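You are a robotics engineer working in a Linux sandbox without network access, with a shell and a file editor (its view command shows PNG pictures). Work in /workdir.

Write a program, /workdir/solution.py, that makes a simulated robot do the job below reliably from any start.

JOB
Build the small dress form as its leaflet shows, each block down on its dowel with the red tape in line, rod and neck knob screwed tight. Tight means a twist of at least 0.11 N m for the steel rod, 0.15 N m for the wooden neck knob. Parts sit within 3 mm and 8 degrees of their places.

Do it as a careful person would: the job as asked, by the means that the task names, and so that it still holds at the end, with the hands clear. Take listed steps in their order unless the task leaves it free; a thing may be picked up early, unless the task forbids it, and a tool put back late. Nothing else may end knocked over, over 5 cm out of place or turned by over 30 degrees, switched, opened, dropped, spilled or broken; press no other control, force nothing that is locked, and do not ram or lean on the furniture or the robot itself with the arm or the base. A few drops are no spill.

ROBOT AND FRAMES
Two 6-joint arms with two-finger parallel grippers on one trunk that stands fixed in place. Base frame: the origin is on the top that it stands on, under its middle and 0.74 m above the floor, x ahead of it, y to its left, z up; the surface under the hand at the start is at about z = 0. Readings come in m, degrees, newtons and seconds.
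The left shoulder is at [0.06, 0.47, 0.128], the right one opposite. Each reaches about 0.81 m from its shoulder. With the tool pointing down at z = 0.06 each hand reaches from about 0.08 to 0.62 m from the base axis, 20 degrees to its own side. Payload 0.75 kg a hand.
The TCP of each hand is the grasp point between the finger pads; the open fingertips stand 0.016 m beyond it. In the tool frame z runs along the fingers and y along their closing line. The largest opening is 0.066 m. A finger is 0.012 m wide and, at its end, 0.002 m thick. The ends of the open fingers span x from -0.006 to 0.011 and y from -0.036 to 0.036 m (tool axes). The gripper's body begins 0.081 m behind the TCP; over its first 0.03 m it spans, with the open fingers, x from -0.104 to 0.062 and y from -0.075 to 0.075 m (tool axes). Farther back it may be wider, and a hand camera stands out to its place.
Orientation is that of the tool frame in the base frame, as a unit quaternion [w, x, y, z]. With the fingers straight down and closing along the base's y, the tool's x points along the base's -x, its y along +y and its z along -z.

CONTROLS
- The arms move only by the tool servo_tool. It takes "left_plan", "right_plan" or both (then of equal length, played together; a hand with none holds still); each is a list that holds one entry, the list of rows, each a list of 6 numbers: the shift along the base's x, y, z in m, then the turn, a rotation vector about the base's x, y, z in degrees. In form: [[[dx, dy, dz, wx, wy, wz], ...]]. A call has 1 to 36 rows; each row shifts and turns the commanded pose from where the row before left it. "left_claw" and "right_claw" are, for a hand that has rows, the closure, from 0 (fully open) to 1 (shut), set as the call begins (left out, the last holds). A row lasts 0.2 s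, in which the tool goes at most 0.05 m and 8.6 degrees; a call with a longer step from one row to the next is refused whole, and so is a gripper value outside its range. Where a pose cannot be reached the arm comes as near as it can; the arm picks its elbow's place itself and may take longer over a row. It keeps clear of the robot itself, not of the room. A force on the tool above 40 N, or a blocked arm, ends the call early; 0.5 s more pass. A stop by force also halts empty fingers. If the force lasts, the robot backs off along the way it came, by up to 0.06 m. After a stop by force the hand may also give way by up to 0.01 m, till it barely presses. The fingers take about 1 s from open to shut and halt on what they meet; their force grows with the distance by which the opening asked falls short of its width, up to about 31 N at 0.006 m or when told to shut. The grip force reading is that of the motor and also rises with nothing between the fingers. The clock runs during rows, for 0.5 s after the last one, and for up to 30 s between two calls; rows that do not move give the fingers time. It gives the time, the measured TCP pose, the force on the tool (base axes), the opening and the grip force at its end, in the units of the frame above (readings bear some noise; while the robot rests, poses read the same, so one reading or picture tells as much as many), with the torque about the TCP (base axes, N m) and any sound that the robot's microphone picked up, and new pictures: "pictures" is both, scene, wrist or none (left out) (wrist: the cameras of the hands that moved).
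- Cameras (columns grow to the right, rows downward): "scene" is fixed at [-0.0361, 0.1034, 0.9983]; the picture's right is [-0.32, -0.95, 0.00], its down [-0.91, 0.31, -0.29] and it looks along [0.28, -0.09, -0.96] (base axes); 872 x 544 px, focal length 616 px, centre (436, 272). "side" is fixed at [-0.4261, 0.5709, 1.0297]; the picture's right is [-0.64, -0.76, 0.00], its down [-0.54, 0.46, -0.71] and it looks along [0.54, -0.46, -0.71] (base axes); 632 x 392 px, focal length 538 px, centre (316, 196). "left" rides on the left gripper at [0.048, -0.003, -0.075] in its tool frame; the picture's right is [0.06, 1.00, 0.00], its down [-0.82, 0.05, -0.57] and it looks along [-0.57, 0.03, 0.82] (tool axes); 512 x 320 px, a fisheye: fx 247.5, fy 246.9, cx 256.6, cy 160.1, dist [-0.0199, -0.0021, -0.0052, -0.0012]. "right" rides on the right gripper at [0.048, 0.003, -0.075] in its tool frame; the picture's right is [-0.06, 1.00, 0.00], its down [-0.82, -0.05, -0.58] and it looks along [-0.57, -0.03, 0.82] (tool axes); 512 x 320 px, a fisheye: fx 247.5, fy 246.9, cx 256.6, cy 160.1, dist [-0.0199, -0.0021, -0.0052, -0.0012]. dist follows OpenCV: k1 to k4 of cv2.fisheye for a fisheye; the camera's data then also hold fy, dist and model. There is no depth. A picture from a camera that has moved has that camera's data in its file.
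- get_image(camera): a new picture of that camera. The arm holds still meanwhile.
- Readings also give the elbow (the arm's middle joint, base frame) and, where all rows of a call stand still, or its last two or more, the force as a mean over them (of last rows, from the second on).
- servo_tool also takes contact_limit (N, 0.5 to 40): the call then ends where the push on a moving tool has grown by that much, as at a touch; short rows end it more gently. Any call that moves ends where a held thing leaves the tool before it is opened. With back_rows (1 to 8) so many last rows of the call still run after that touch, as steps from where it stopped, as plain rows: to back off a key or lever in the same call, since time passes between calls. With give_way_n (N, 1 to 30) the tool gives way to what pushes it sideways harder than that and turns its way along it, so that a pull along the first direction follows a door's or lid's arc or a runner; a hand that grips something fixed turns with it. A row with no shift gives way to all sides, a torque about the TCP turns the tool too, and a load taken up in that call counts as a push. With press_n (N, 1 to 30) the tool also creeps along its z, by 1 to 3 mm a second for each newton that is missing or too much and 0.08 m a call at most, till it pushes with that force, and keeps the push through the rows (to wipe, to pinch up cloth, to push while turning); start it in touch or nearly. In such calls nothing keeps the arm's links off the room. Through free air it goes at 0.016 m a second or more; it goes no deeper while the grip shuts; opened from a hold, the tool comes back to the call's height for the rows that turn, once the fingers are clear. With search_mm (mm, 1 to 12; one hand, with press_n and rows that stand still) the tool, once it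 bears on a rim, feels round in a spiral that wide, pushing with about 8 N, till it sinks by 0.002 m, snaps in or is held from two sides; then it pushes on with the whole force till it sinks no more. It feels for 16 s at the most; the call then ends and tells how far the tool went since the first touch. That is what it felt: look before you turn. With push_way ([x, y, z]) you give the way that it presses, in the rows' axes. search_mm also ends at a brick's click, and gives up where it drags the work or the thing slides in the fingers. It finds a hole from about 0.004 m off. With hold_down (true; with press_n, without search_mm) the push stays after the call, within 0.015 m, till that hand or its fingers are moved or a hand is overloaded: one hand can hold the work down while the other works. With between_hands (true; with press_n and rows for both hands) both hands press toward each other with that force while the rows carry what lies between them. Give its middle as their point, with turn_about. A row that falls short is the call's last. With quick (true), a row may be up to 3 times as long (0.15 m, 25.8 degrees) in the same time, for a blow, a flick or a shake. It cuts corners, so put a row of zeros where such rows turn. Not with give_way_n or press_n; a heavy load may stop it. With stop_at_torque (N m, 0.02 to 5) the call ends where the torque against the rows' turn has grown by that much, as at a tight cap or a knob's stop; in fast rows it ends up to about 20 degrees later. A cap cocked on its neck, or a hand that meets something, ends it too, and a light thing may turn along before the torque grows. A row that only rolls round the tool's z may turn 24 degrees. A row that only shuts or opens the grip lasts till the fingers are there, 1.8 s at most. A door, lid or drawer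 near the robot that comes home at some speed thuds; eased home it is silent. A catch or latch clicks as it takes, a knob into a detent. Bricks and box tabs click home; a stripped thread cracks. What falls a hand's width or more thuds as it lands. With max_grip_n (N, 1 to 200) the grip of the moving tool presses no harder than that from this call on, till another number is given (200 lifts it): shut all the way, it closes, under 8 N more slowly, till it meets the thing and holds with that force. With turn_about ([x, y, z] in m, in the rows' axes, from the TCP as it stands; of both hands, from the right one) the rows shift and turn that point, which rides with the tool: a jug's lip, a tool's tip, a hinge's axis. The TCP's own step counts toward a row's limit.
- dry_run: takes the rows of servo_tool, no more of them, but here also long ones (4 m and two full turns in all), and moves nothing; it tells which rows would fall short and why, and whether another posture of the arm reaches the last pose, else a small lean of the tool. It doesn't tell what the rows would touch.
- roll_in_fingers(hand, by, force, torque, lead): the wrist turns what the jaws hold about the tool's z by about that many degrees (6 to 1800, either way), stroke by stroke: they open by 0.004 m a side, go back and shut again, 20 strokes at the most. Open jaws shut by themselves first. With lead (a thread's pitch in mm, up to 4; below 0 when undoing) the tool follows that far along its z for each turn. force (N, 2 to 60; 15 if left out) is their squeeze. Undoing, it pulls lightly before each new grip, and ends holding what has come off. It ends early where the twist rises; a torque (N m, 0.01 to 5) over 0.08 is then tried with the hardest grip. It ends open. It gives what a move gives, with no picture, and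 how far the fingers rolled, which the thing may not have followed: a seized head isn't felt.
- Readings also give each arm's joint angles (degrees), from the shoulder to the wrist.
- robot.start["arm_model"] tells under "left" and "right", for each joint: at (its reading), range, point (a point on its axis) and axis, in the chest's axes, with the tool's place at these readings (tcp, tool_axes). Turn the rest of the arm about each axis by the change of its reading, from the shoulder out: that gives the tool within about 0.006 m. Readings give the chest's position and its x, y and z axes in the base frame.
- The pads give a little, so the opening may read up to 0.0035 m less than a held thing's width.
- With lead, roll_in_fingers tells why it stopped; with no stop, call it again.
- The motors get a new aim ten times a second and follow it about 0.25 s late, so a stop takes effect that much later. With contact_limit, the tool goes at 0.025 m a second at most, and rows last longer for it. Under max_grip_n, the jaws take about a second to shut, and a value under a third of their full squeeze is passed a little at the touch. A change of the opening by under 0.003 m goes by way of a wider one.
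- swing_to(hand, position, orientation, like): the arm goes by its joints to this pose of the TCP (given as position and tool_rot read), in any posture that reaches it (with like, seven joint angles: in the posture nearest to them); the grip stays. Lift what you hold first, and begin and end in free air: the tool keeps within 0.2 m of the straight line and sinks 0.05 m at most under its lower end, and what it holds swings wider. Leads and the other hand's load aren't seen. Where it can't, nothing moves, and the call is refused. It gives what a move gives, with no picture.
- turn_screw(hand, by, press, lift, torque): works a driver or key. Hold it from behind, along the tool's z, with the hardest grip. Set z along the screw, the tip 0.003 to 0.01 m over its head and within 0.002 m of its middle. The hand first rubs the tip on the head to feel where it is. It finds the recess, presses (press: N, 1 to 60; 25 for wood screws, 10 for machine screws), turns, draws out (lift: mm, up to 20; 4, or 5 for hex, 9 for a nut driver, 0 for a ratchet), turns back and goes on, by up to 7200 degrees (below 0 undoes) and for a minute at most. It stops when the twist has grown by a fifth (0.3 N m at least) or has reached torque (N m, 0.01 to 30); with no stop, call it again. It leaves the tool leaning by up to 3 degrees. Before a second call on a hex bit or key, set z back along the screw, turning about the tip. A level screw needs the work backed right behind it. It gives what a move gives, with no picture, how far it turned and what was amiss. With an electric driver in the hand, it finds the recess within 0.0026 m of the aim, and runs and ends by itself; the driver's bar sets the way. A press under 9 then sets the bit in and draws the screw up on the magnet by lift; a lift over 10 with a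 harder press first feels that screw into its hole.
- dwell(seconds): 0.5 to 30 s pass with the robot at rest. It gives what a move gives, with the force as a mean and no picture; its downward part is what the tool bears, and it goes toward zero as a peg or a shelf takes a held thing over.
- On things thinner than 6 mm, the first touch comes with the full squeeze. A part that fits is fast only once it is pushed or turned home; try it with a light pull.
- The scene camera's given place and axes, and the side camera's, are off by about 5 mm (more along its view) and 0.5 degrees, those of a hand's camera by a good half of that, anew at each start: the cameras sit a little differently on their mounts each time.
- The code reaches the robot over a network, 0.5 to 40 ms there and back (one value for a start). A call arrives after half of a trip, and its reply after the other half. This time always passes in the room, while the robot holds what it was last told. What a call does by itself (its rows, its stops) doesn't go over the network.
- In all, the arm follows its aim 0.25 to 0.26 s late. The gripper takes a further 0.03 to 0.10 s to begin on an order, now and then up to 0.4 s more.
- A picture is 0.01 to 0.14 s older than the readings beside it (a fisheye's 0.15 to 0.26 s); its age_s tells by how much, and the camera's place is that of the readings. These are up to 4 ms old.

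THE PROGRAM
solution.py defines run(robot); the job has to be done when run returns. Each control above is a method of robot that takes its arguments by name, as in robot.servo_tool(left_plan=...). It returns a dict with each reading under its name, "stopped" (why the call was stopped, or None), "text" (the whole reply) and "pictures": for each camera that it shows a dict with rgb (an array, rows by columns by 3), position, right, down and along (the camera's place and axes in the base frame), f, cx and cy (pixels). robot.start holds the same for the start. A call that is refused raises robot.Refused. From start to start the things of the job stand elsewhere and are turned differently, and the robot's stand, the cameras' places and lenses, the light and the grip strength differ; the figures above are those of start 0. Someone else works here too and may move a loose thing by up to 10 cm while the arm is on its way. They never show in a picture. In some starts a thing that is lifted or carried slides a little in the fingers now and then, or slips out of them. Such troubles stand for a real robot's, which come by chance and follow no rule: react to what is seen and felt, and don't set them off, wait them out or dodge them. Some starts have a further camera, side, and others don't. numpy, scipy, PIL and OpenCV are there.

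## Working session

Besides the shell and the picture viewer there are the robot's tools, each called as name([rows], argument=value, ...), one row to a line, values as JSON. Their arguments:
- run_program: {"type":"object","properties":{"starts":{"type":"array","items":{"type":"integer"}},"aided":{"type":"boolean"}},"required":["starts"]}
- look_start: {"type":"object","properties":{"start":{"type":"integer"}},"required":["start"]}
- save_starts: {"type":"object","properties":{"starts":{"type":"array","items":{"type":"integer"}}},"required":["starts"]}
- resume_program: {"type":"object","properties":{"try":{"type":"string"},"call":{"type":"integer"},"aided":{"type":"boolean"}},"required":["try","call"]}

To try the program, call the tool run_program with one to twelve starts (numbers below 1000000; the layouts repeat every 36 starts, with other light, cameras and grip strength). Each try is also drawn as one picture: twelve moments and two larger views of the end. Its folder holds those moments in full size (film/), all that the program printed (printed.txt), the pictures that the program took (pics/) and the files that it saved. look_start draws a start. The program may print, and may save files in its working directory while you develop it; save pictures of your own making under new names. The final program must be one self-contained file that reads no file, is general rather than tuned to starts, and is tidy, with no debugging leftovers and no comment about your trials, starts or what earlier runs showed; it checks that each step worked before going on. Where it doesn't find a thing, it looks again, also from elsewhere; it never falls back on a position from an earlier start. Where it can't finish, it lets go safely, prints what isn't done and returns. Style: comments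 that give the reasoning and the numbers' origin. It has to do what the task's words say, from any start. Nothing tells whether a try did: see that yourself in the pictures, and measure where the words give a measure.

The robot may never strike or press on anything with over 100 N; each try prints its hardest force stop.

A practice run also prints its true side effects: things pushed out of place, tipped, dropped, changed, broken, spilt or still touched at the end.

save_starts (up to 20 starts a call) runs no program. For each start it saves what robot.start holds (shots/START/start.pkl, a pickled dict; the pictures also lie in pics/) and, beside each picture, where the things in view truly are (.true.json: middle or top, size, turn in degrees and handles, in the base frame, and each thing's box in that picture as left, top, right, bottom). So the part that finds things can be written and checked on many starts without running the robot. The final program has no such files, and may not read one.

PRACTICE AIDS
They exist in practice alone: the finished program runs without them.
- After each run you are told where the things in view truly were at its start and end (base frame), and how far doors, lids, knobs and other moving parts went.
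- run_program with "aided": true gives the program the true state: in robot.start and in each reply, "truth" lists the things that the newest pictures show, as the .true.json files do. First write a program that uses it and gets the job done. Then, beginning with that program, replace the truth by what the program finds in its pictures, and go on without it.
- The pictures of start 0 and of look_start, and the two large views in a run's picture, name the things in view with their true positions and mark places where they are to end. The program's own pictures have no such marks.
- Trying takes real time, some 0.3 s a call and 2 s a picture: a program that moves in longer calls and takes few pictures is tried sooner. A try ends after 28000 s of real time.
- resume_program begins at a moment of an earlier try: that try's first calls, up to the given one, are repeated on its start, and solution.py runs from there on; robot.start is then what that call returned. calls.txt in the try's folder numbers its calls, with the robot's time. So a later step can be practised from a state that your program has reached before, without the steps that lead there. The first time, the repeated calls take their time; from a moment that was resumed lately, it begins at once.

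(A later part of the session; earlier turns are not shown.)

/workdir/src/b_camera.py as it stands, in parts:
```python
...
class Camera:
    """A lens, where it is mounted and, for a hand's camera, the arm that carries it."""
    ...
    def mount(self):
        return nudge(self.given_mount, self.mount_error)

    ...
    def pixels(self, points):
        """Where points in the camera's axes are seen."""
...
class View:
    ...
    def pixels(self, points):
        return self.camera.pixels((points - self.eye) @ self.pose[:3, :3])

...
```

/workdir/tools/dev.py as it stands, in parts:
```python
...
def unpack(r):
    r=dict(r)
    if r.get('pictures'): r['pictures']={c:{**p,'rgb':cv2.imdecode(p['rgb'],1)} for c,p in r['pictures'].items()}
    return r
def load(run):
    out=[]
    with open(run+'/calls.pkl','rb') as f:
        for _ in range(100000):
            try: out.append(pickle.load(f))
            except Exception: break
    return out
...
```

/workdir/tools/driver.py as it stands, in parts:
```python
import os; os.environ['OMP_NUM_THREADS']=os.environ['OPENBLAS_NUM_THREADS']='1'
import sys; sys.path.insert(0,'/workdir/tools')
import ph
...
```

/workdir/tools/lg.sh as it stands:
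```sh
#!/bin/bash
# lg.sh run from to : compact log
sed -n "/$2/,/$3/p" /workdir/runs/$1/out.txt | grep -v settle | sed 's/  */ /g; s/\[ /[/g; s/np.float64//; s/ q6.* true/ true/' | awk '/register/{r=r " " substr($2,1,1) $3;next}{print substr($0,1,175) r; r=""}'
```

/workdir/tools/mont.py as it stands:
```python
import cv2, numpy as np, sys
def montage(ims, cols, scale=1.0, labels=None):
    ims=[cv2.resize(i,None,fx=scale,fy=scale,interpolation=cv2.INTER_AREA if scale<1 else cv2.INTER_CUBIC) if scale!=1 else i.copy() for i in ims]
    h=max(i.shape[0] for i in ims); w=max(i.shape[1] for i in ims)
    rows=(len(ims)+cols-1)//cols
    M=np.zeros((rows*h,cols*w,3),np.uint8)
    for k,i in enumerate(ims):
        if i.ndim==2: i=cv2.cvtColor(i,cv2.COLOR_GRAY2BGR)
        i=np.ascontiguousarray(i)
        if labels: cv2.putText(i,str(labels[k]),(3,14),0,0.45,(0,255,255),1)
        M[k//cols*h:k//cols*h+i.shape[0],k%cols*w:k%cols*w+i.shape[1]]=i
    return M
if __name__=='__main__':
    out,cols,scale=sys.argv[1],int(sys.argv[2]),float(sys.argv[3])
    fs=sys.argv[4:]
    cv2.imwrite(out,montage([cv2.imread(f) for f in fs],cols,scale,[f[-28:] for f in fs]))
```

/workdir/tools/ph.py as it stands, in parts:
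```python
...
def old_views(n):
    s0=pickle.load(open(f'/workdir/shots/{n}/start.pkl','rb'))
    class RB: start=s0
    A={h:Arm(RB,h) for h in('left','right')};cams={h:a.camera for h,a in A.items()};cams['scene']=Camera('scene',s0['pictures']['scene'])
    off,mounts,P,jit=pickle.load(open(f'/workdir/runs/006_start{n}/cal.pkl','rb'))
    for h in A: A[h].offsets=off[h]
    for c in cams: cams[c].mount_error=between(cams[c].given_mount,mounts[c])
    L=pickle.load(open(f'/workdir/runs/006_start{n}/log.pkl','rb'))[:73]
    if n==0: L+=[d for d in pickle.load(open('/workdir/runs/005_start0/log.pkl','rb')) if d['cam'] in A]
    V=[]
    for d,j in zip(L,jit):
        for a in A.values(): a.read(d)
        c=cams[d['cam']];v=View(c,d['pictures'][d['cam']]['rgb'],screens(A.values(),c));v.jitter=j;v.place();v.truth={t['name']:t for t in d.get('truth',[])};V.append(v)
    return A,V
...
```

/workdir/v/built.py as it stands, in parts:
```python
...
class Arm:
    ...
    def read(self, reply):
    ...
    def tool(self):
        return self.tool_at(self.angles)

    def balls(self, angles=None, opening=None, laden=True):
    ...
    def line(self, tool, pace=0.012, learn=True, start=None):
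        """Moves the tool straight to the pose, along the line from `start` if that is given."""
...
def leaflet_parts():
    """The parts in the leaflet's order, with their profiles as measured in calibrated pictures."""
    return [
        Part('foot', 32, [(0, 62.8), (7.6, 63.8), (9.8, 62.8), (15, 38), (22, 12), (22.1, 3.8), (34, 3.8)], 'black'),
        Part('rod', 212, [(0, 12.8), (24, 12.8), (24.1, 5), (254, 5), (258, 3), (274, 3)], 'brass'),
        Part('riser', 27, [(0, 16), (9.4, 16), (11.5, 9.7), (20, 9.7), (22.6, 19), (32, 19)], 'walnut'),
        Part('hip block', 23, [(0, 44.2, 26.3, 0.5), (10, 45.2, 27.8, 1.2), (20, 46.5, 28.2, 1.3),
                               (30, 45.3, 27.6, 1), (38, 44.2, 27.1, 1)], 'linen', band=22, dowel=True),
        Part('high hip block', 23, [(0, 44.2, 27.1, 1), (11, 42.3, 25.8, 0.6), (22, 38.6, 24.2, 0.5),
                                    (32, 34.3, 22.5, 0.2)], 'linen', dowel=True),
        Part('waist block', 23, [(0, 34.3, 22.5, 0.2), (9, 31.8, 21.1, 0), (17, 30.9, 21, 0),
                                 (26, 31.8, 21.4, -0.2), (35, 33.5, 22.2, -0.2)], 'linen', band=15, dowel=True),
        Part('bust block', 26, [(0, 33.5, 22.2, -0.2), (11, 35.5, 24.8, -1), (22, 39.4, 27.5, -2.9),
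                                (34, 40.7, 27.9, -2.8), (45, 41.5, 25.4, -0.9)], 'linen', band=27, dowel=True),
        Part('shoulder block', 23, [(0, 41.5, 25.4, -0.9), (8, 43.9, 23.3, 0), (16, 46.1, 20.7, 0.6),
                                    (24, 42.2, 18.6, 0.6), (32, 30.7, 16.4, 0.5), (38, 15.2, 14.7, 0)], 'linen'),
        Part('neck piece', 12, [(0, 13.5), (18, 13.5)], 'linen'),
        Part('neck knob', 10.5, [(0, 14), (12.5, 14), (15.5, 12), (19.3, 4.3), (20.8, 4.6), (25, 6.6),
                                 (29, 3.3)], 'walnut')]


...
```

```bash
cd /workdir && for n in 38 41 62; do echo "## $n"; tools/lg.sh 023_start$n '== neck piece' '== neck knob' | grep -v -E 'refit|steer|track|own' | cut -c1-200; done
```

```text
## 38
== neck piece call 666 sim 1116 real 1801 cpu 55 rss 271
 fetch neck knob right 0.0 [119.2 -51.5 -0.7] 0.0 (array([318., -42., 0.]), (0.0))
 gripped neck knob 0.0266 0.028 [0.2 0.9 2.4 0.1 0.1 0.1]
 fetch neck knob left 0.0 [316.4 -41.6 -0.7] 0.0 None
 gripped neck knob 0.0267 0.028 [-1.2 -0.2 0.6 0.2 0.1 -0.2]
 hold neck knob 4 [0.1 -1.3 -2.3 -2.9 0.7 -0.1] vs truth [0.7 -0.7 -1. ] yaw 0 tilt 2/1 l0.56 s0.51 r0.67 r0.64
 rolled [1.2 1.6 307.8] true [-1. 2.] z 0.29 yaw 104.0 tilt 0 rod -136.0 foot -94.0 0
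 stroke 625 False [-0.4 -0.5 303.3] true [0. -1.] z 0.289 yaw 143.0 tilt 0 rod -136.0 foot -94.0 0
 stroke 945 False [0. -0.1 302.8] true [0. 1.] z 0.288 yaw -177.0 tilt 0 rod -136.0 foot -94.0 0
 stroke 1264 False [-0.1 -0.1 302.3] true [0. 0.] z 0.287 yaw -135.0 tilt 0 rod -136.0 foot -94.0 0
 stroke 1583 False [0.5 -0.7 303.3] true [0. 0.] z 0.286 yaw -95.0 tilt 0 rod -136.0 foot -94.0 0
 stroke 1902 False [0.3 -0.2 303.6] true [0. 0.] z 0.286 yaw -54.0 tilt 0 rod -136.0 foot -94.0 0
 stroke 2099 False [0.1 -0.3 303.6] true [0. 0.] z 0.285 yaw 109.0 tilt 0 rod -136.0 foot -94.0 0
 swing [0.05, 0.01, 0.05, 0.07, -0.0, 0.05, 0.03, 0.06] [3.1 5. 301.6] true [0. 0.] z 0.285 yaw 109.0 tilt 0 rod -136.0 foot -94.0 0
 swing [0.06, 0.11, 0.1, 0.1, 0.07, 0.13, 0.12, 0.18] [4.9 5.8 299.2] true [0. 0.] z 0.285 yaw 70.0 tilt 0 rod -136.0 foot -94.0 0
 swing [0.11, 0.15, 0.14, 0.19, 0.18, 0.22, 0.26, 0.27] [5.6 5.7 300. ] true [0. 0.] z 0.285 yaw 30.0 tilt 0 rod -136.0 foot -94.0 0
 swing [0.2, 0.22, 0.26, 0.3] [3.2 6.8 299. ] true [0. 0.] z 0.285 yaw 17.0 tilt 0 rod -137.0 foot -94.0 0
The neck knob is tightened with 0.22 N m.
== neck knob call 867 sim 1383 real 2327 cpu 64 rss 271
## 41
== neck piece call 722 sim 1225 real 2011 cpu 65 rss 232
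 fetch neck knob right 0.0 [215.9 -217.4 12.2] 0.0 None
 gripped neck knob 0.0264 0.028 [-0.6 0.4 1.2 -0.1 0.1 0.1]
 hold neck knob 3 [1.3 -3.7 -0. -0.8 -1.1 0.6] vs truth [0.1 -1.6 -0.4] yaw -0 tilt 2/0 r0.56 s0.59 l0.65 l0.6
 hold neck knob 3 [0.5 -1.3 0.1 0.2 0.2 -0.3] vs truth [-0.7 1.3 -0.7] yaw -0 tilt 1/1 r0.51 s0.59 l0.66 l0.62
 rolled [-0.6 0.4 309.8] true [0. -2.] z 0.29 yaw 17.0 tilt 0 rod -44.0 foot -56.0 0
 stroke 626 False [-0.2 -1.5 304.1] true [0. 0.] z 0.289 yaw 57.0 tilt 0 rod -44.0 foot -56.0 0
 stroke 945 False [0. 0.4 303.1] true [-1. 0.] z 0.288 yaw 97.0 tilt 0 rod -44.0 foot -56.0 0
 stroke 1264 False [-0.1 -0.3 302.5] true [-1. 0.] z 0.287 yaw 139.0 tilt 0 rod -44.0 foot -56.0 0
 stroke 1583 False [0.2 0. 303.9] true [0. 0.] z 0.286 yaw 179.0 tilt 0 rod -44.0 foot -56.0 0
 stroke 1902 False [0. -0.7 303.5] true [0. 0.] z 0.286 yaw -138.0 tilt 0 rod -44.0 foot -56.0 0
 stroke 2099 False [0. -0.1 302.6] true [0. 0.] z 0.285 yaw 24.0 tilt 0 rod -44.0 foot -56.0 0
 swing [0.01, 0.05, 0.06, 0.09, 0.04, 0.06, 0.06, 0.03] [-0.4 -9.3 299.2] true [0. 0.] z 0.285 yaw 24.0 tilt 0 rod -44.0 foot -56.0 0
 swing [0.09, 0.14, 0.1, 0.13, 0.12, 0.12, 0.1, 0.12] [-0.8 -7.8 298.7] true [1. 1.] z 0.285 yaw -16.0 tilt 0 rod -44.0 foot -56.0 0
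 swing [0.18, 0.19, 0.16, 0.18, 0.17, 0.21, 0.22, 0.19] [-1.1 -8. 297.8] true [0. 0.] z 0.285 yaw -49.0 tilt 0 rod -44.0 foot -57.0 0
 swing [0.19, 0.2, 0.26, 0.23, 0.26, 0.31] [0.4 -7.7 299. ] true [0. -1.] z 0.285 yaw -67.0 tilt 0 rod -47.0 foot -57.0 0
The neck knob is tightened with 0.21 N m.
== neck knob call 908 sim 1477 real 2548 cpu 72 rss 232
## 62
== neck piece call 736 sim 1185 real 1886 cpu 65 rss 244
 fetch neck knob left 0.0 [365.6 44.5 -2.8] 0.0 None
 gripped neck knob 0.0265 0.028 [-0. -1.3 1. -0.3 -0.3 -0.2]
 hold neck knob 3 [-3.3 -0.1 -0.2 0.7 0.2 0.2] vs truth [0.5 1.4 -1.1] yaw 0 tilt 0/0 l0.46 s0.64 r0.64 r0.64
 rolled [2.2 2.1 307.5] true [-1. 0.] z 0.29 yaw 113.0 tilt 0 rod -44.0 foot -86.0 0
 stroke 628 False [0.3 -0.1 303.6] true [0. 0.] z 0.289 yaw 152.0 tilt 0 rod -44.0 foot -86.0 0
 stroke 947 False [0.4 0.3 303.4] true [0. 0.] z 0.288 yaw -167.0 tilt 0 rod -44.0 foot -86.0 0
 stroke 1266 False [0.2 0.4 302.5] true [0. 0.] z 0.287 yaw -125.0 tilt 0 rod -44.0 foot -86.0 0
 stroke 1586 False [0.1 0. 304.3] true [0. 1.] z 0.286 yaw -86.0 tilt 0 rod -44.0 foot -86.0 0
 stroke 1904 False [-0.3 0.2 303.1] true [0. 0.] z 0.286 yaw -44.0 tilt 0 rod -44.0 foot -86.0 0
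 stroke 2099 False [0.4 0.1 303.1] true [0. 0.] z 0.285 yaw 121.0 tilt 0 rod -44.0 foot -86.0 0
 swing [0.03, 0.07, 0.03, 0.04, 0.05, 0.07, 0.07, 0.1] [5.1 5.9 297.9] true [0. 0.] z 0.285 yaw 120.0 tilt 0 rod -44.0 foot -86.0 0
 swing [0.11, 0.1, 0.09, 0.14, 0.09, 0.15, 0.14, 0.19] [5.2 7.2 299.4] true [0. 1.] z 0.285 yaw 81.0 tilt 0 rod -44.0 foot -86.0 0
 swing [0.13, 0.12, 0.17, 0.23, 0.23, 0.27, 0.23, 0.28] [5.2 7. 298.8] true [0. 0.] z 0.285 yaw 41.0 tilt 0 rod -45.0 foot -86.0 0
 swing [0.17, 0.16, 0.27, 0.2, 0.16, 0.23, 0.2, 0.21] [5.3 7.1 297.3] true [1. 1.] z 0.285 yaw 8.0 tilt 0 rod -47.0 foot -87.0 0
 swing [0.21, 0.33, 0.41] [2.1 7.8 299.7] true [1. 0.] z 0.285 yaw 7.0 tilt 0 rod -47.0 foot -87.0 0
The neck knob is tightened with 0.26 N m.
== neck knob call 919 sim 1419 real 2410 cpu 71 rss 244
```

```bash
cd /workdir && tools/lg.sh 023_start67 '== bearings' '== rod' | grep -v -E 'own|stroke|hold' | cut -c1-180
```

```text
== bearings call 80 sim 145 real 308 cpu 22 rss 234
 foot [271.2 13. -0. ] [223.2 -59. -0. ] [553.6 442.2] [580.9 232.7] 0.008
 refit foot 0.84 [0.6 0.1 0.2 0. -0. 0. ]
 gripped foot 0.0072 0.0076 [1.4 0.2 2. 0.1 0.1 -0.2]
 steer [3.3 4.2 -0. 0.7 -0.7 -0.1] [4.7, 10.1, -2.4]
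 refit foot 0.86 [1.3 0.5 0.1 -0.7 0.7 -0. ]
 foot [228.5 -54.1 0.4] [228.5 -62.1 0.4] [558.2 441.3] [172.2 151.6] 0.007
 refit foot 0.8 [-0.2 0.4 -0.1 0. 0. 0. ]
 fetch rod right 0.0 [312.4 -266.5 14.4] 0.0 None
 refit rod 0.52 [-0.4 0.9 0.9 -0. 0. -0. ]
 gripped rod 0.0096 0.01 [-0.1 -0.1 -0.3 -0. 0.1 -0.3]
 steer [0.2 0. 5.3 0.2 -0.1 -0.2] [1.4, 1.4, -1.4]
 steer [-2.4 -1.1 1.5 -0. 0.3 -0. ] [0.1, 0.3, 0.7]
 steer [-2.1 -0.8 4. 0.1 0.2 -0.1] [-0.4, -0.7, 5.6]
 rolled [-1.4 0.3 249.5] true [1. 1.] z 0.029 yaw -45.0 tilt 0 rod -45.0 foot -41.0 0
 steer [-1.9 -4.5 -7.8 -1.3 0.5 -0.2] [-1.8, -5.8, -11.5]
 steer [-0.5 -0.9 0. -0.2 0.1 -0.1] [1.8, 3.4, 1.2]
 track 0.57 [-0.5 0.2 -0.2 -0. -0. -1.7]
 track 0.58 [0.2 0.6 0.3 -0. -0. -7.2]
 track 0.57 [-0. -0.1 0. -0. -0. 17.2]
 track 0.57 [-0.1 0.1 -0.2 -0. -0. -0.3]
 track 0.57 [0. -0.1 0. -0. -0. 1.6]
 track 0.55 [-0. -0.1 0. -0. -0. 1. ]
 track 0.73 [0.4 -0.9 1.9 -0. 0. 1.8]
 swing [0.01, 0.04, 0.06, 0.03, 0.03, 0.03, 0.06, 0.04] [2. 4.9 40.2] true [0. 0.] z 0.022 yaw -33.0 tilt 0 rod -33.0 foot -42.0 0
 swing [0.02, 0.08, 0.06, 0.09, 0.08, 0.11, 0.11, 0.08] [4.7 4.9 39.5] true [0. 0.] z 0.022 yaw -72.0 tilt 0 rod -72.0 foot -42.0 0
 swing [0.07, 0.07, 0.14, 0.19, 0.23, 0.23] [2.8 5. 40.3] true [0. 0.] z 0.022 yaw -101.0 tilt 0 rod -101.0 foot -42.0 0
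The rod is tightened with 0.18 N m.
 track 0.71 [-0.7 0.2 0.2 -0. -0. -7.2]
== rod call 279 sim 442 real 690 cpu 27 rss 234
```

```bash
cd /workdir && cat > tools/t_tw.py <<'E'
import re,sys,glob,numpy as np,cv2
w=lambda d:(d+180)%360-180
im=np.full((800,1000,3),255,np.uint8)
rng=np.random.default_rng(1)
for run in sorted(glob.glob(sys.argv[1])):
    s=open(run+'/out.txt').read();col=tuple(map(int,rng.integers(0,200,3)))
    for k,(a,b) in enumerate((('== bearings','== rod'),('== neck piece','== neck knob'))):
        if a not in s or b not in s: continue
        t=s[s.index(a):s.index(b)];tot=None;out=[];fr=None
        for l in t.split('\n'):
            m=re.search(r'(rolled|stroke (\d+)|swing (\[.*?\])).* q6 (\S+) .* yaw (\S+) tilt \S+ rod (\S+) foot (\S+)',l)
            if not m: continue
            rel=float(m[5])-float(m[7] if k==0 else m[6])
            if m[1]=='rolled': prev=rel;tot=None;continue
            if m[2]:
                n=int(m[2])
                if tot is None: tot=n-319.5;pn=tot
                tot+=n-pn+w(prev-rel-(n-pn));pn=n
            else:
                tw=np.array(eval(m[3]));d=w(prev-rel)
                if fr is None or (abs(d)<2 and len(tw)==8 and tw.mean()<.12): fr=tw.mean();out.append(f'fr {fr:.2f} at {tot:.0f}')
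                else:
                    xs=tot+d*np.arange(1,len(tw)+1)/len(tw)
                    P=np.c_[(xs-2080)*6,400*k+380-(tw-fr)*900].astype(np.int32);cv2.polylines(im,[P],False,col,1,cv2.LINE_AA)
                    out.append(f'{tot+d:.0f}({d:.0f}/{5*len(tw)}):{tw[-3:].mean()-fr:.2f}')
                tot+=d
            prev=rel;last=m
        print(run[-2:],'rk'[k],' '.join(out))
for k in(0,1):
    for v in(0,.05,.1,.15,.2,.25,.3): y=int(400*k+380-v*900);cv2.line(im,(0,y),(1000,y),(200,200,200));cv2.putText(im,str(v),(0,y),0,.4,0)
    for a in range(2100,2250,20): cv2.line(im,((a-2080)*6,0),((a-2080)*6,800),(220,220,220));cv2.putText(im,str(a),((a-2080)*6,400*k+395),0,.4,0)
cv2.imwrite('v/tw.png',im)
E
python3 tools/t_tw.py 'runs/023_*'
```

```text
38 r fr 0.06 at 2096 2136(41/40):0.06 2160(24/30):0.19
38 k fr 0.04 at 2100 2140(39/40):0.10 2180(40/40):0.21 2192(12/20):0.22
41 r fr 0.03 at 2094 2132(39/40):0.06 2160(28/30):0.19
41 k fr 0.05 at 2100 2140(40/40):0.06 2172(33/40):0.16 2188(15/30):0.22
42 r fr 0.07 at 2088 2128(41/40):-0.00 2160(32/35):0.21
42 k fr 0.07 at 2218 2258(40/40):0.04 2298(40/40):0.04 2338(39/40):0.05 2376(39/40):0.09 2416(39/40):0.19 2428(13/15):0.22
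53 r fr 0.05 at 2096 2136(40/40):0.03 2160(25/25):0.18
53 k fr 0.07 at 2096 2136(38/40):0.08 2172(36/40):0.19 2180(9/15):0.23
55 r fr 0.04 at 2090 2130(39/40):0.01 2158(29/30):0.22
55 k fr 0.03 at 2100 2138(39/40):0.11 2178(39/40):0.23
57 r fr 0.05 at 2090 2130(38/40):0.01 2154(25/25):0.18
57 k fr 0.05 at 2100 2140(39/40):0.09 2174(33/40):0.20 2188(15/15):0.26
62 r fr 0.04 at 2090 2130(39/40):0.04 2158(29/30):0.20
62 k fr 0.06 at 2100 2140(39/40):0.10 2180(39/40):0.20 2210(31/40):0.16 2212(1/15):0.26
64 r fr 0.06 at 2090 2130(40/40):-0.01 2160(29/40):0.22
64 k fr 0.04 at 2100 2138(38/40):0.07 2178(40/40):0.17 2190(12/15):0.25
65 r fr 0.04 at 2088 2128(41/40):0.03 2160(31/40):0.16 2162(3/20):0.24
65 k fr 0.06 at 2096 2138(40/40):0.10 2172(35/40):0.20 2182(9/20):0.21
66 r fr 0.04 at 2098 2138(42/40):0.04 2160(23/30):0.28
66 k fr 0.06 at 2096 2136(39/40):0.08 2174(39/40):0.19 2188(13/15):0.23
67 r fr 0.04 at 2088 2128(39/40):0.06 2158(29/30):0.18
71 r fr 0.05 at 2086 2124(38/40):0.02 2152(29/40):0.13 2162(9/20):0.21
71 k fr 0.07 at 2096 2136(40/40):0.08 2176(39/40):0.18 2186(11/20):0.24
```

View /workdir/v/tw.png

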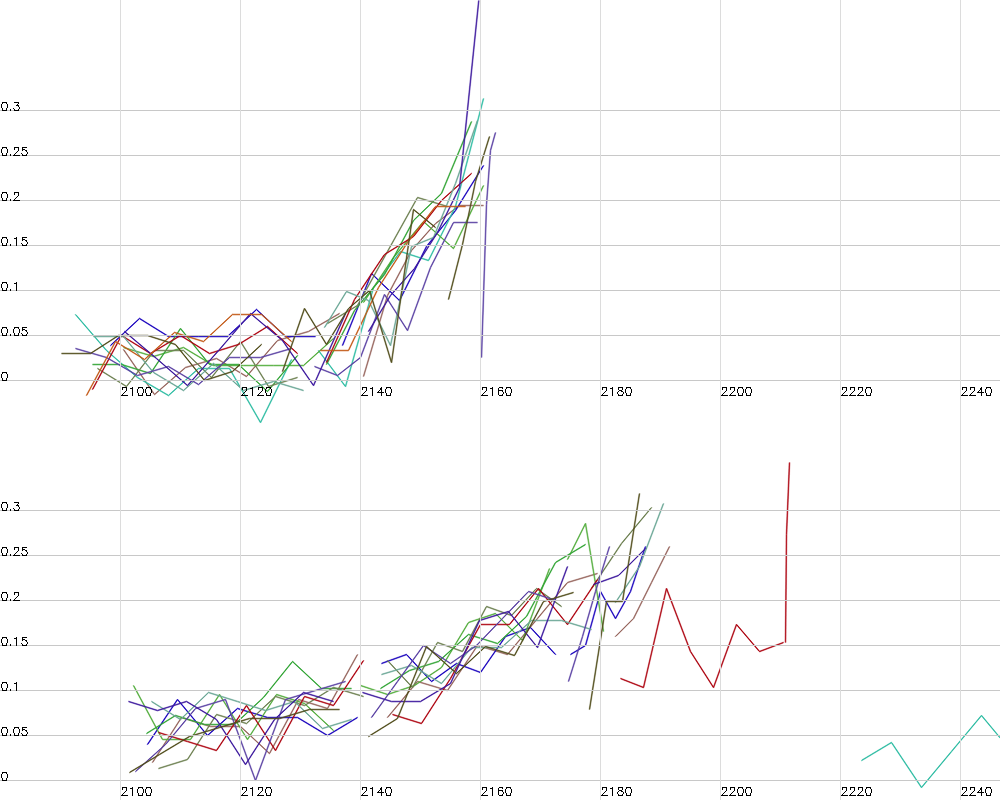

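```bash
cd /workdir && tools/lg.sh 023_start42 '== shoulder' '== neck knob' | grep -v -E 'refit|track|swing' | cut -c1-150 | head -100
```

```text
== shoulder block call 633 sim 1052 real 1672 cpu 50 rss 239
 fetch neck piece right 55.0 [102.7 -165.7 11.9] 0.0 None
 gripped neck piece 0.026 0.027 [-1.3 -1.2 -2.1 -0.6 0.1 0.3]
 own neck piece 0.78 [-0.4 -2.8 1.7 -0.9 0. -0.1]
 hold neck piece 4 [1.6 2.7 -4.7 -0.2 -0. 0.1] vs truth [-0. -0.3 -1.2] yaw -0 tilt 1/0 r0.62 s0.52 l0.57 l0.61
 steer [-0.8 0.1 1.3 -0.1 -0.2 0.2] [1.5, 0.9, 1.1]
 steer [-0.7 0.4 12.8 1.6 -0.7 0.4] [0.0, -1.7, 8.3]
 own neck piece 0.79 [-0.4 1.1 3.2 -1.2 0.7 0. ]
 hold neck piece 4 [1.2 -1.9 -3.8 0.8 -0.6 0.1] vs truth [0.1 -1.4 -2.2] yaw -0 tilt 0/2 r0.56 s0.54 l0.54 l0.63
 steer [-0.3 0.4 1.6 0.2 -0.1 0.1] [0.4, -0.2, 1.7]
 steer [-0. 1.2 13.3 1.8 -0.8 0.5] [-0.1, -4.4, 9.5]
 own neck piece 0.74 [-1.2 1.9 4.8 2.9 -0.5 -0.1]
 hold neck piece 4 [0.9 -1.1 -3.9 -2.9 0.4 0.4] vs truth [0.5 -0.3 -0.7] yaw -0 tilt 1/1 r0.54 s0.52 l0.64 l0.56
 steer [0.1 0.3 2.2 0.3 0.1 0. ] [0.9, 1.1, 1.6]
 steer [0.1 1.1 12.5 1.3 -0.6 0.5] [-0.6, -5.2, 9.2]
 own neck piece 0.72 [-0.7 1.4 3.9 3.1 -0.6 -0.2]
 hold neck piece 4 [0.5 -2.2 -4.8 -4.4 0.8 -0.2] vs truth [-0.2 -0.7 -1.5] yaw -0 tilt 1/1 r0.57 s0.53 l0.56 l0.63
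 steer [-0.8 0.3 0.9 0.3 0.1 0.1] [0.0, 0.8, 0.7]
 steer [-0.4 1.2 12.9 1.8 -0.3 0.2] [0.4, -5.0, 8.4]
neck piece, attempt 1: the neck piece does not go onto the rod
 steer [0.3 -0.7 -2.6 -0.2 0.1 -0.2] [0.3, -0.1, -1.3]
 aside neck piece 0 [210. -186. 12.]
 own neck piece 0.8 [0.2 1.3 4.6 0.8 -0.6 -0. ]
 steer [0.8 0.3 3.9 0.1 -0.5 0.3] [-2.7, -2.8, 8.2]
 fetch neck piece right 55.0 [211.9 -185.8 12.8] 0.0 None
 gripped neck piece 0.0255 0.027 [-0.2 -0.7 0.1 0.1 0. -0. ]
 own neck piece 0.7 [1. 0.6 0.1 1.1 -1.3 -0. ]
 hold neck piece 4 [-0.2 -1.2 -4.8 -2.3 0.8 -0.1] vs truth [0.4 -0.7 -1.6] yaw -0 tilt 1/1 r0.58 s0.52 l0.57 l0.63
 steer [0.3 0.3 1.4 0.1 0.2 -0.1] [0.0, 1.5, 0.8]
 steer [0.4 0.4 11.6 1.3 -0.5 0. ] [-2.5, -2.9, 8.9]
 own neck piece 0.72 [-1.9 -2.1 5.4 -0.3 0.4 -0. ]
 hold neck piece 4 [2.4 2.1 -5.8 1.9 -1.6 0.5] vs truth [-0.3 -0.6 -2.5] yaw -0 tilt 2/1 r0.5 s0.52 l0.61 l0.57
 steer [-0.1 1.1 3.4 0.3 0. -0. ] [0.1, 1.5, 1.2]
 steer [0.5 0.9 11.6 1.5 -0.5 0.4] [-1.4, -1.9, 8.5]
 own neck piece 0.68 [-2.3 -1.5 5.9 -1.2 2.3 0. ]
 hold neck piece 4 [2.3 0.7 -5.2 -1. -0.6 0.4] vs truth [-0. -1.4 -1.8] yaw -0 tilt 2/2 r0.49 s0.53 l0.57 l0.62
 steer [0.2 -0.8 0. 0.2 0.1 -0.2] [0.1, 1.1, 0.9]
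 steer [0.4 0.1 11.8 1.7 -0.5 0.2] [-0.8, -4.1, 9.7]
 own neck piece 0.73 [-0.3 2.1 4.6 2.8 -1.2 -0.2]
 hold neck piece 4 [0. -1.8 -4.8 -1.9 1. -0.1] vs truth [-0.3 -1.5 -2.3] yaw -0 tilt 1/1 r0.51 s0.51 l0.63 l0.57
 steer [-1.4 0.7 1.6 0. -0. 0.7] [0.3, 1.4, 2.3]
 steer [0. 0.5 11.9 1.2 -0.6 0.7] [-1.5, -3.5, 7.3]
neck piece, attempt 2: the neck piece does not go onto the rod
 steer [-0.5 0. -0.3 -0.2 -0.1 0.3] [0.1, -1.9, -2.3]
 aside neck piece 0 [156. -222. 12.]
 own neck piece 0.81 [1.2 0.9 4.3 0.1 1.4 -0.1]
 steer [0.2 0.8 3.6 -0.1 -0.4 0.3] [-3.3, -2.1, 11.4]
 fetch neck piece right 55.0 [155.9 -220.9 12.8] 0.0 None
 gripped neck piece 0.0256 0.027 [-1.1 0.6 0.9 0.1 0.1 0.2]
 own neck piece 0.81 [-0.5 1.3 -0.4 -0.7 -1.2 -0.1]
 hold neck piece 4 [1.8 0. -1.8 -0.4 -0.8 0.9] vs truth [0.6 1.3 0.1] yaw -0 tilt 2/0 r0.67 s0.52 l0.53 l0.64
 own neck piece 0.78 [-1.4 0.1 1.9 0.8 0.3 -0.2]
 hold neck piece 4 [1. -1.4 -3.3 -1.5 0.5 0.2] vs truth [0.3 -0.6 -1.3] yaw -0 tilt 1/2 r0.6 s0.5 l0.64 l0.58
 steer [-0.3 -1. 1. -0.1 0. -0.1] [0.5, 0.6, 0.6]
 steer [-0.2 -0.4 2.6 0.2 -0.1 0. ] [0.5, 0.2, 0.9]
 steer [-0.1 -0.8 -2.1 0. -0.1 0. ] [0.1, -1.3, -2.1]
 steer [-0.3 0.1 4.5 0.6 0.1 -0.2] [0.8, -2.2, 5.0]
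 own neck piece 0.74 [-1.4 0.7 3.3 0.7 0.2 -0. ]
 hold neck piece 4 [1.1 -0.9 -4.1 -1.1 -0.4 -0.5] vs truth [-0.3 0.1 -2.4] yaw -0 tilt 0/2 r0.63 s0.52 l0.61 l0.54
 above -0.4 seat 0.266 [1.6 -4.8 287.5] true [0. 0.] z 0.267 yaw -143.0 tilt 2 rod -54.0 foot 4.0 0
 yaw 0.61 0.4 [-2, -2, -1, -2, -1]
== neck piece call 869 sim 1417 real 2284 cpu 64 rss 239
 fetch neck knob right -38.0 [34.9 -97.7 0.1] 0.0 (array([246., -258., 12.]), (0.0))
 gripped neck knob 0.027 0.028 [-0.2 -0.2 0.5 0. 0.2 0.2]
 own neck knob 0.62 [0.1 -0.1 0.9 0.1 1.1 0. ]
 steer [3.1 1.6 5.2 0.5 -0.9 0. ] [-2.9, -3.7, 19.5]
 fetch neck knob right 0.0 [250. -255.8 15. ] 0.0 None
 gripped neck knob 0.0262 0.028 [0.4 -0.2 1.6 -0.2 -0.1 -0. ]
 own neck knob 0.7 [-2. -2.2 2.9 -19.7 21.3 -0. ]
 hold neck knob 3 [0.5 -0.4 -3.8 0.2 -1. 0.4] vs truth [0.3 -1. -1.2] yaw -0 tilt 28/27 r0.66 s0.46 l0.56 l0.63
 own neck knob 0.56 [-1.7 -0.5 3.2 1.4 0.8 -0. ]
 hold neck knob 4 [0.6 -0.1 -3.3 -2.4 -1.1 0.2] vs truth [-0. 0. -0.7] yaw -0 tilt 1/1 r0.71 s0.5 l0.54 l0.62
 steer [0.2 -0.5 -0.2 -0.3 -0.1 -0.1] [-0.1, 4.1, 3.9]
 down sunk 5.7 [-3.7 -3.9 309. ] true [0. 0.] z 0.291 yaw -60.0 tilt 0 rod -54.0 foot 4.0 0
 steer [0.3 -0.4 2.3 0.1 -0.4 0.1] [-0.2, 3.2, 4.2]
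 [928] servo_tool: stopped in row 21 (right hand): the held thing left the tool; the commanded pose is now the measured one ['stopped in row 21 (right
neck knob, attempt 1: the right arm stopped: stopped in row 21 (right hand): the held thing left the tool; the commanded pose is now the measured one
 on form neck knob 0.67 [-0.9 -0.2 5.6 0.6 1.1 0. ]
 stroke 614 False [-0.1 -0.4 301.6] true [0. 0.] z 0.289 yaw 165.0 tilt 0 rod -57.0 foot 1.0 0
 stroke 933 False [0.1 -1.4 304.4] true [0. -2.] z 0.289 yaw -155.0 tilt 0 rod -57.0 foot 1.0 0
 stroke 1252 False [-0.5 0.6 302.8] true [0. 0.] z 0.288 yaw -115.0 tilt 0 rod -57.0 foot 1.0 0
 stroke 1572 False [-0.7 0.4 303. ] true [0. -1.] z 0.287 yaw -71.0 tilt 0 rod -58.0 foot 0.0 0
 stroke 1891 False [0. -0.2 303.6] true [0. 0.] z 0.286 yaw -32.0 tilt 0 rod -58.0 foot 0.0 0
 stroke 2099 False [0.1 -0.7 303.2] true [0. 0.] z 0.285 yaw 120.0 tilt 0 rod -58.0 foot 0.0 0
The neck knob is tightened with 0.22 N m.
== neck knob call 1126 sim 1769 real 2946 cpu 73 rss 239
```

```bash
cd /workdir && tools/lg.sh 023_start66 'stroke 2' '== rod' | head -12 | cut -c1-230; grep '\[261\]' runs/023_start66/out.txt; cat > v/q.py <<'E'
import sys; sys.path.insert(0,'tools')
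from ph import *
C=load('runs/023_start66')
for n in range(255,266):
    name,k,r=C[n]
    print(n,name,len(k.get('left_plan',[[]])[0]),r.get('left_position'),r.get('left_joint angles'),r.get('left_elbow'))
r=C[261][2]
class RB: start=unpack(C[0][2])
a=Arm(RB,'left');a.read(r)
b=a.balls();d=np.hypot(b[:,0],b[:,1])-b[:,3];print(np.c_[b,d][np.argsort(d)[:6]]*1e3, a.tool.round(2).tolist())
E
python3 v/q.py; echo; tools/lg.sh 023_start57 '== waist' '== bust' | grep -v -E 'steer|own|hold' | cut -c1-150 | head -50
```

```text
 stroke 2100 False [-2.8 -0.6 240.7] true [1. 0.] z 0.022 yaw 142.0 tilt 0 rod 142.0 foot -89.0 0
 [261] servo_tool: None ["left hand out of reach, approached as far as the arm can: row 24 (row 24: the arm would meet the robot's body; short by 0.01 m and 2.0 degrees)"]
rod, attempt 1: the left arm stopped: out of reach
 refit foot 0.75 [-1.4 4.8 0. 0. -0. 0. ]
 on form rod 0.7 [0.9 -2. -3.4 0.1 -0.8 -0. ]
 track 0.61 [0.7 -0.3 1.9 0. -0. 5.6]
 swing [-0.01, 0.06, 0.03, 0.05, 0.0, 0.05, 0.07, 0.04] [3.4 3.4 42.7] true [0. 0.] z 0.022 yaw 142.0 tilt 0 rod 142.0 foot -91.0 0
 swing [0.09, 0.06, 0.03, 0.07, 0.11, 0.08, 0.03, 0.11] [3.8 4.2 41.1] true [0. 0.] z 0.022 yaw 100.0 tilt 0 rod 100.0 foot -91.0 0
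 swing [0.09, 0.13, 0.16, 0.2, 0.25, 0.51] [3.2 5.3 40.6] true [0. 0.] z 0.022 yaw 77.0 tilt 0 rod 77.0 foot -91.0 0
The rod is tightened with 0.28 N m.
 track 0.66 [2.4 -4.4 -4.6 0. -0. 9.1]
== rod call 326 sim 523 real 870 cpu 54 rss 244
   [261] servo_tool: None ["left hand out of reach, approached as far as the arm can: row 24 (row 24: the arm would meet the robot's body; short by 0.01 m and 2.0 degrees)"]
255 servo_tool 5 [0.1805, 0.0379, 0.2363] [75.7, 16.2, 0.0, 66.9, -2.8, 94.1, 160.5] [0.0947, 0.3315, 0.3973]
256 servo_tool 9 [0.1803, 0.0375, 0.2358] [75.8, 16.1, 0.0, 67.2, -3.1, 93.6, -35.1] [0.0947, 0.3345, 0.399]
257 get_image 0 None None None
258 servo_tool 1 [0.1803, 0.0376, 0.2358] [75.8, 15.8, 0.0, 67.6, -3.0, 93.2, -35.4] [0.0936, 0.3337, 0.3997]
259 servo_tool 5 [0.1807, 0.0366, 0.236] [75.8, 15.8, 0.0, 67.7, -3.1, 92.9, -35.4] [0.0936, 0.3337, 0.3997]
260 servo_tool 5 [0.1807, 0.0372, 0.236] [75.8, 15.7, 0.0, 67.7, -3.2, 93.0, -35.4] [0.0936, 0.3337, 0.3997]
261 servo_tool 24 [0.1213, 0.0525, 0.0741] [104.3, 18.8, 0.0, 114.0, -65.6, 63.2, 123.9] [0.0231, 0.321, 0.3929]
262 servo_tool 28 [0.4241, 0.4582, 0.3705] [2.5, -31.6, 0.0, 111.7, -1.8, 38.6, 0.7] [-0.0472, 0.475, 0.4128]
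263 dwell 0 [0.4236, 0.4579, 0.3696] [2.5, -31.7, 0.0, 112.0, -1.8, 38.4, 0.7] [-0.0494, 0.4747, 0.4168]
264 get_image 0 None None None
265 servo_tool 22 [0.2037, 0.127, 0.0654] [56.1, 1.1, 0.0, 127.4, 36.7, 37.0, -80.8] [0.0954, 0.4181, 0.4253]
[[ 16.   27.4 114.3  19.   12.7]
 [ 33.1  20.4 140.5  19.   19.9]
 [ 26.6  55.4 114.8  19.   42.5]
 [ 43.7  48.5 140.9  19.   46.3]
 [ 49.9  35.7  89.5  11.   50.3]
 [ 56.5  39.5  93.   12.1  56.9]] [[-0.54, 0.35, 0.77, 0.12], [0.22, 0.94, -0.28, 0.05], [-0.82, 0.02, -0.58, 0.07], [0.0, 0.0, 0.0, 1.0]]

== waist block call 592 sim 966 real 1478 cpu 44 rss 234
 shove bust block left [120.9 352.6 21. ] 207.0 133.0
 refit shoulder block 0.61 [-0. -0.3 1.2 -0. -0. 0.4]
 refit neck piece 0.65 [-0.2 -0.1 0.3 -0. -0. -0. ]
 refit neck knob 0.56 [-0.5 0.2 1.6 0. 0. 0. ]
 refit bust block 0.65 [0.2 0.8 -0. 1.2 -0.3 0. ]
 refit shoulder block 0.61 [-0. 0. 0. 0. 0. 0.]
 refit neck piece 0.64 [-0. 0. 0. 0. 0. 0.]
 refit neck knob 0.56 [-0.2 0.2 0.6 -0. 0. -0. ]
 shove bust block left [80.1 342.8 9.2] 23.0 133.0
 refit shoulder block 0.62 [12.8 3.2 -1.3 -0. 0. -3.9]
 refit neck piece 0.64 [0.2 0.2 -0.3 -0. 0. -0. ]
 refit neck knob 0.59 [-0.2 0. 0.1 0. -0. 0. ]
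 refit bust block 0.61 [-0.9 0.7 0.1 1.1 1.3 0.2]
 refit shoulder block 0.62 [0. 0. -0.1 -0. -0. -0.1]
 refit neck piece 0.64 [0. -0. -0. 0. 0. -0.]
 refit neck knob 0.59 [-0. 0. 0. 0. 0. 0.]
 shove bust block left [113.8 345.1 15.1] 215.0 146.0
 refit shoulder block 0.64 [-0.1 0.3 0.7 0. -0. 0. ]
 refit neck piece 0.65 [0.1 -0.1 0. 0. -0. 0. ]
 refit neck knob 0.57 [-0. 0. 0. 0. 0. 0.]
 refit bust block 0.67 [-0. -0.1 0. -0.1 -0. -0.1]
 refit shoulder block 0.64 [-0. 0. 0. -0. 0. -0.]
 refit neck piece 0.65 [0. -0. -0. -0. -0. -0.]
 refit neck knob 0.57 [0. -0. 0. 0. 0. 0.]
 fetch bust block left -38.0 [76.1 315. 0.1] 0.0 (array([228., -150., 12.]), (0.0))
 refit bust block 0.72 [-0.6 -0.5 0.5 0. -0. -0.5]
 gripped bust block 0.0528 0.055266666666666665 [-0.1 -0. -0.3 0.1 0. 0. ]
 refit bust block 0.61 [1.7 0.7 0.7 -0. -0. -3.6]
 fetch bust block left 55.0 [230. -151.6 12.7] 0.0 None
 refit bust block 0.66 [0. 0.7 -0.6 -0. 0. 0.4]
 gripped bust block 0.0531 0.055266666666666665 [0.1 -0.1 -0.4 0. 0.1 0. ]
 above -0.5 seat 0.183 [3.2 5.8 216.5] true [-2. 2.] z 0.184 yaw -138.0 tilt 0 rod 159.0 foot 3.0 0
 yaw 0.66 0.5 [1, 1, 0, 0]
== bust block call 737 sim 1294 real 1925 cpu 70 rss 271
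```

View /workdir/runs/023_start57/film.png

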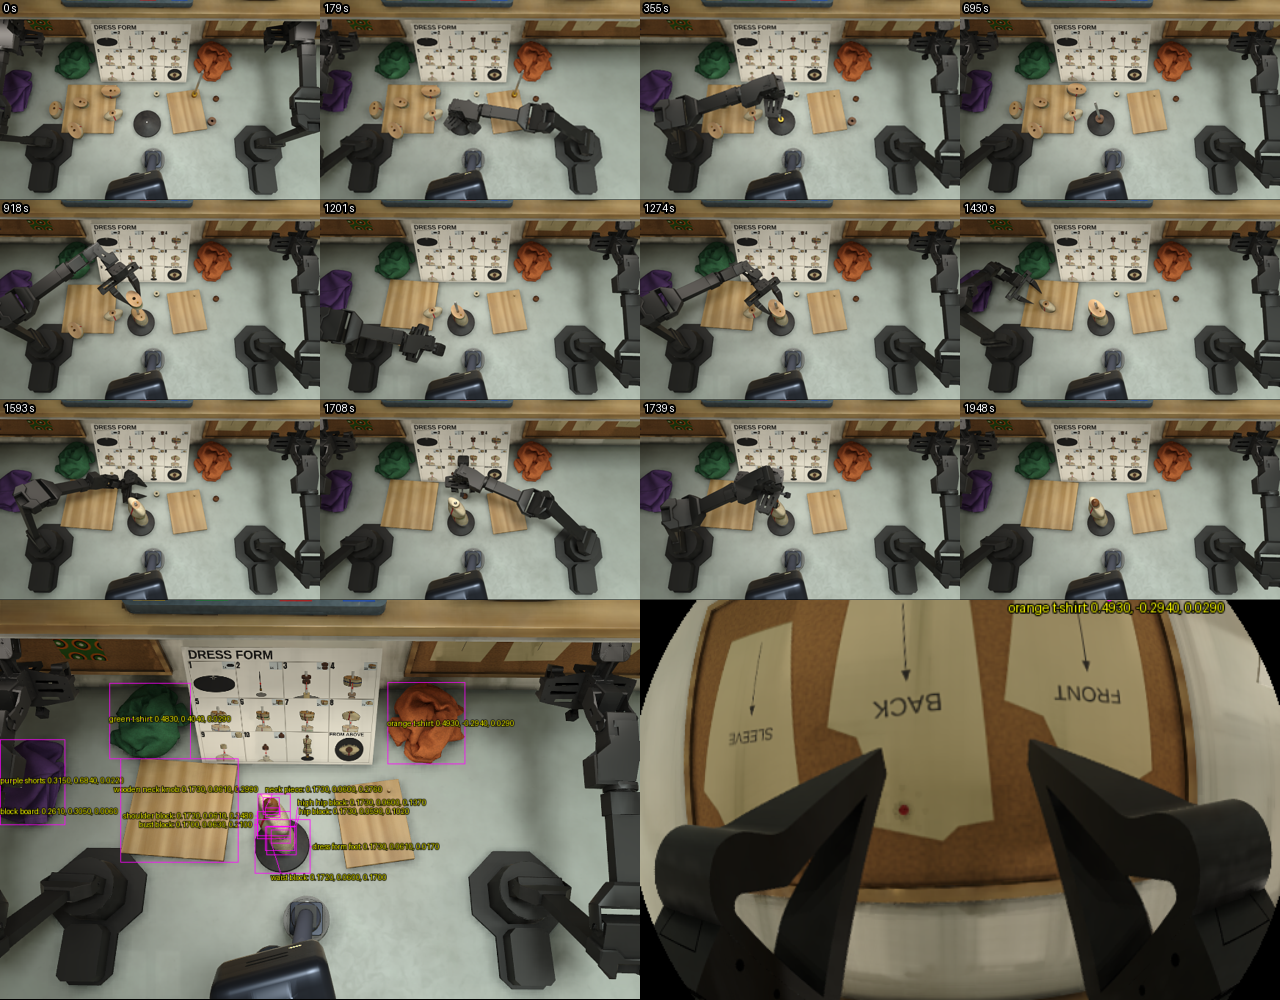

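```bash
cd /workdir && cat > tools/t_ev.py <<'E'
# prints when loose things jump (aided logs)
import sys; sys.path.insert(0,'/workdir/tools')
from dev import *
import numpy as np
run,name=sys.argv[1],sys.argv[2];last=None;k=0
for n,(c,a,r) in enumerate(load('/workdir/runs/'+run)):
    for t in r.get('truth',[]):
        if name in t['name'] and (name!='hip block' or t['name']==name):
            if last is None or np.abs(np.subtract(t['centre'],last)).max()>.004:
                print(n,t['centre'],t['yaw'],t['tilt'],end=' | ');last=t['centre'];k+=1
    if k>=int(sys.argv[3]): break
print()
E
for x in "42 riser" "65 riser" "71 riser" "53 foot" "62 shoulder"; do set -- $x; echo "$1 $2"; python3 tools/t_ev.py 023_start$1 $2 4; grep -B3 'not where' runs/023_start$1/out.txt | sed 's/  */ /g' | cut -c1-120; done; python3 tools/t_ev.py 023_start55 'neck piece' 8;  tools/lg.sh 023_start55 '== shoulder' '== neck piece' | grep -v -E 'steer|own|knob' | cut -c1-150 | head -30
```

```text
42 riser
0 [0.16, -0.326, 0.016] 140.0 0 | 265 [0.203, -0.391, 0.016] 142.0 0 | 307 [0.201, -0.392, 0.041] 141.0 0 | 308 [0.19, -0.221, 0.052] -129.0 0 | 
 fetch riser right 55.0 [ 163.6 -327.7 -0.7] 0.0 None
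 refit riser 0.07 [-3.3 2.6 -2.5 0. -0. 0. ]
 refit riser 0.08 [ 1.7 6.4 -0.8 8.6 -6.9 -0. ]
riser, attempt 1: the riser is not where it was expected
65 riser
0 [0.379, -0.067, 0.016] 108.0 0 | 302 [0.389, -0.128, 0.016] 107.0 0 | 303 [0.39, -0.132, 0.016] 107.0 0 | 343 [0.39, -0.132, 0.041] 107.0 0 | 
 fetch riser right 55.0 [386.3 -64. -0.5] 0.0 None
 refit riser 0.06 [2.5 0.4 3. 0. 0. 0. ]
 refit riser 0.05 [ 2.4 0. 3.3 -0.7 -3.1 -0. ]
riser, attempt 1: the riser is not where it was expected
71 riser
0 [0.343, -0.4, 0.016] 102.0 0 | 295 [0.289, -0.388, 0.016] 102.0 0 | 338 [0.288, -0.388, 0.042] 116.0 4 | 339 [0.276, -0.115, 0.324] 24.0 4 | 
 fetch riser right 55.0 [ 346.2 -400.5 -2.6] 0.0 None
 refit riser 0.08 [-4. 5.2 3.4 0. 0. -0. ]
 refit riser 0.19 [ 2.9 -4.2 -1.2 -18.4 0.2 -0. ]
riser, attempt 1: the riser is not where it was expected
53 foot
0 [0.292, -0.12, 0.017] 93.0 0 | 81 [0.34, -0.147, 0.017] 95.0 0 | 926 [0.343, -0.151, 0.017] 90.0 0 | 
 foot [ 294.7 -120.6 -3.2] [ 294.7 -120.6 -3.2] [635.6 420.9] [5.3 5.3] 0.038
 refit foot 0.05 [ 2.6 -0.1 0.4 0.2 -0.2 -0. ]
 refit foot 0.05 [-7.6 2.6 -0.6 7.4 2.9 -0. ]
rod, attempt 1: the foot is not where it was expected
62 shoulder
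0 [0.355, 0.312, 0.031] -134.0 0 | 597 [0.346, 0.247, 0.031] -137.0 0 | 598 [0.343, 0.222, 0.031] -140.0 0 | 639 [0.341, 0.224, 0.054] -140.0 0 | 
 fetch shoulder block left -38.0 [355.4 309.7 8.1] 0.0 (array([ 84., 228., 0.]), np.float64(0.0))
 refit shoulder block 0.06 [ 5.9 0.3 2.9 -0. -0. -0.3]
 refit shoulder block 0.06 [ 7.3 0.3 1.2 2. -10.1 -1.9]
shoulder block, attempt 1: the shoulder block is not where it was expected
0 [0.149, -0.205, 0.013] 180.0 90 | 770 [0.154, -0.208, 0.013] -179.0 90 | 813 [0.155, -0.207, 0.038] -179.0 90 | 814 [0.086, -0.223, 0.095] 22.0 111 | 815 [0.104, -0.261, 0.037] 62.0 88 | 818 [0.105, -0.26, 0.017] 65.0 84 | 819 [0.106, -0.26, 0.013] 59.0 90 | 835 [0.107, -0.26, 0.037] 60.0 90 | 
== shoulder block call 760 sim 1359 real 2089 cpu 72 rss 245
 dislodge neck piece 1 0.26 0.018 104.0
 refit neck piece 0.46 [1.3 -5.8 -0.7 -0.1 1.2 5. ]
 gripped neck piece 0.0 0.027 [-0.7 0.2 0.2 -0.1 0.1 0.1]
neck piece, attempt 1: the fingers are 0 mm apart instead of 18 mm
 refit foot 0.85 [0. -0.2 0. -0. -0. 0. ]
 on form neck piece 0.22 [5.7 -5.9 -3.8 -12.5 -2.8 -0.3]
 refit neck piece 0.58 [0.2 -0. 0.1 -0.1 -0. 0.4]
 fetch neck piece right -110.0 [150.3 -215.4 12.2] 90.0 (array([91.6, -252. , 13.5]), (90.0))
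 refit neck piece 0.7 [-0.3 0.9 1.3 -1.8 -0.1 -0.6]
 gripped neck piece 0.0254 0.027 [-1.4 -0.9 -0. -0.1 -0.2 0.5]
 refit neck piece 0.72 [0.1 1.9 -0.7 0.5 0.8 -1.2]
 fetch neck piece right 70.0 [93.4 -251.6 12.8] 91.0 None
 refit neck piece 0.67 [0.9 -1.2 1.4 -2.4 -4. -0.1]
 gripped neck piece 0.0253 0.027 [-0. -0.2 1. 0.2 0.1 -0. ]
 hold neck piece 4 [3.8 -3.5 0.5 0.2 4.3 -0.1] vs truth [-0.1 -1.1 -0.9] yaw -0 tilt 4/3 r0.5 s0.55 l0.66 l0.61
 hold neck piece 4 [-3.3 2.9 -3. 0.9 4.6 -0.1] vs truth [0.4 1.9 -1.7] yaw -0 tilt 3/1 r0.56 s0.46 l0.69 l0.61
 above -0.7 seat 0.266 [-9.2 3.6 283.2] true [0. 0.] z 0.267 yaw 136.0 tilt 1 rod -51.0 foot -82.0 0
 yaw 0.61 0.2 [1, 2, 2, 1, 1]
== neck piece call 865 sim 1566 real 2398 cpu 89 rss 245
```

```bash
cd /workdir && grep -h 'hold neck piece' runs/023_start64/out.txt runs/015_start28/out.txt | sed 's/  */ /g' | cut -c1-120; cat > v/q.py <<'E'
import sys; sys.path.insert(0,'tools')
from ph import *
ims=[]
for run in('023_start64','023_start55'):
    C=load('runs/'+run)
    best=[]
    for n,(c,a,r) in enumerate(C):
        if c=='get_image' and a['camera'] in('left','right'):
            for t in r.get('truth',[]):
                if t['name']=='neck piece':
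                    p=r['pictures'][a['camera']];d=np.subtract(t['centre'],p['position'])
                    best.append((np.linalg.norm(d),n,a['camera'],d,t['tilt']))
    best.sort(key=lambda b:b[0])
    for d,n,cam,v,tilt in [b for b in best if b[4]>45][:6]+[b for b in best if b[4]<45 and b[0]>.13 and abs(b[3][2])<.07][:6]:
        p=unpack(C[n][2])['pictures'][cam];c=Camera('x',p);px=c.pixels(v@c.mount[:3,:3]);s=d/.1*1.6
        M=np.array([[-s,0,100+s*px[0]],[0,-s,100+s*px[1]]])
        im=cv2.warpAffine(np.uint8(255*(p['rgb'][...,::-1]/255)**.8),M,(200,200),flags=cv2.INTER_CUBIC);cv2.putText(im,f'{n} {tilt}',(2,12),0,.4,(0,255,255));ims.append(im)
while len(ims)%6: ims.append(ims[0]*0)
cv2.imwrite('v/a.jpg',np.vstack([np.hstack(ims[k:k+6]) for k in range(0,len(ims),6)]))
E
python3 v/q.py
```

```text
 hold neck piece 4 [-6.4 0.6 1.2 -0.4 -0.5 0.1] vs truth [ 0.1 0. -0.1] yaw 0 tilt 1/179
 hold neck piece 4 [ -1.2 0.7 -2.2 -11.8 -5.4 0.1] vs truth [-0.1 -0.7 -0.7] yaw 0 tilt 1/179
 hold neck piece 4 [-5.1 1.6 -0. 0.1 -0.3 0.3] vs truth [ 1.1 0. -1.1] yaw 0 tilt 0/179
```

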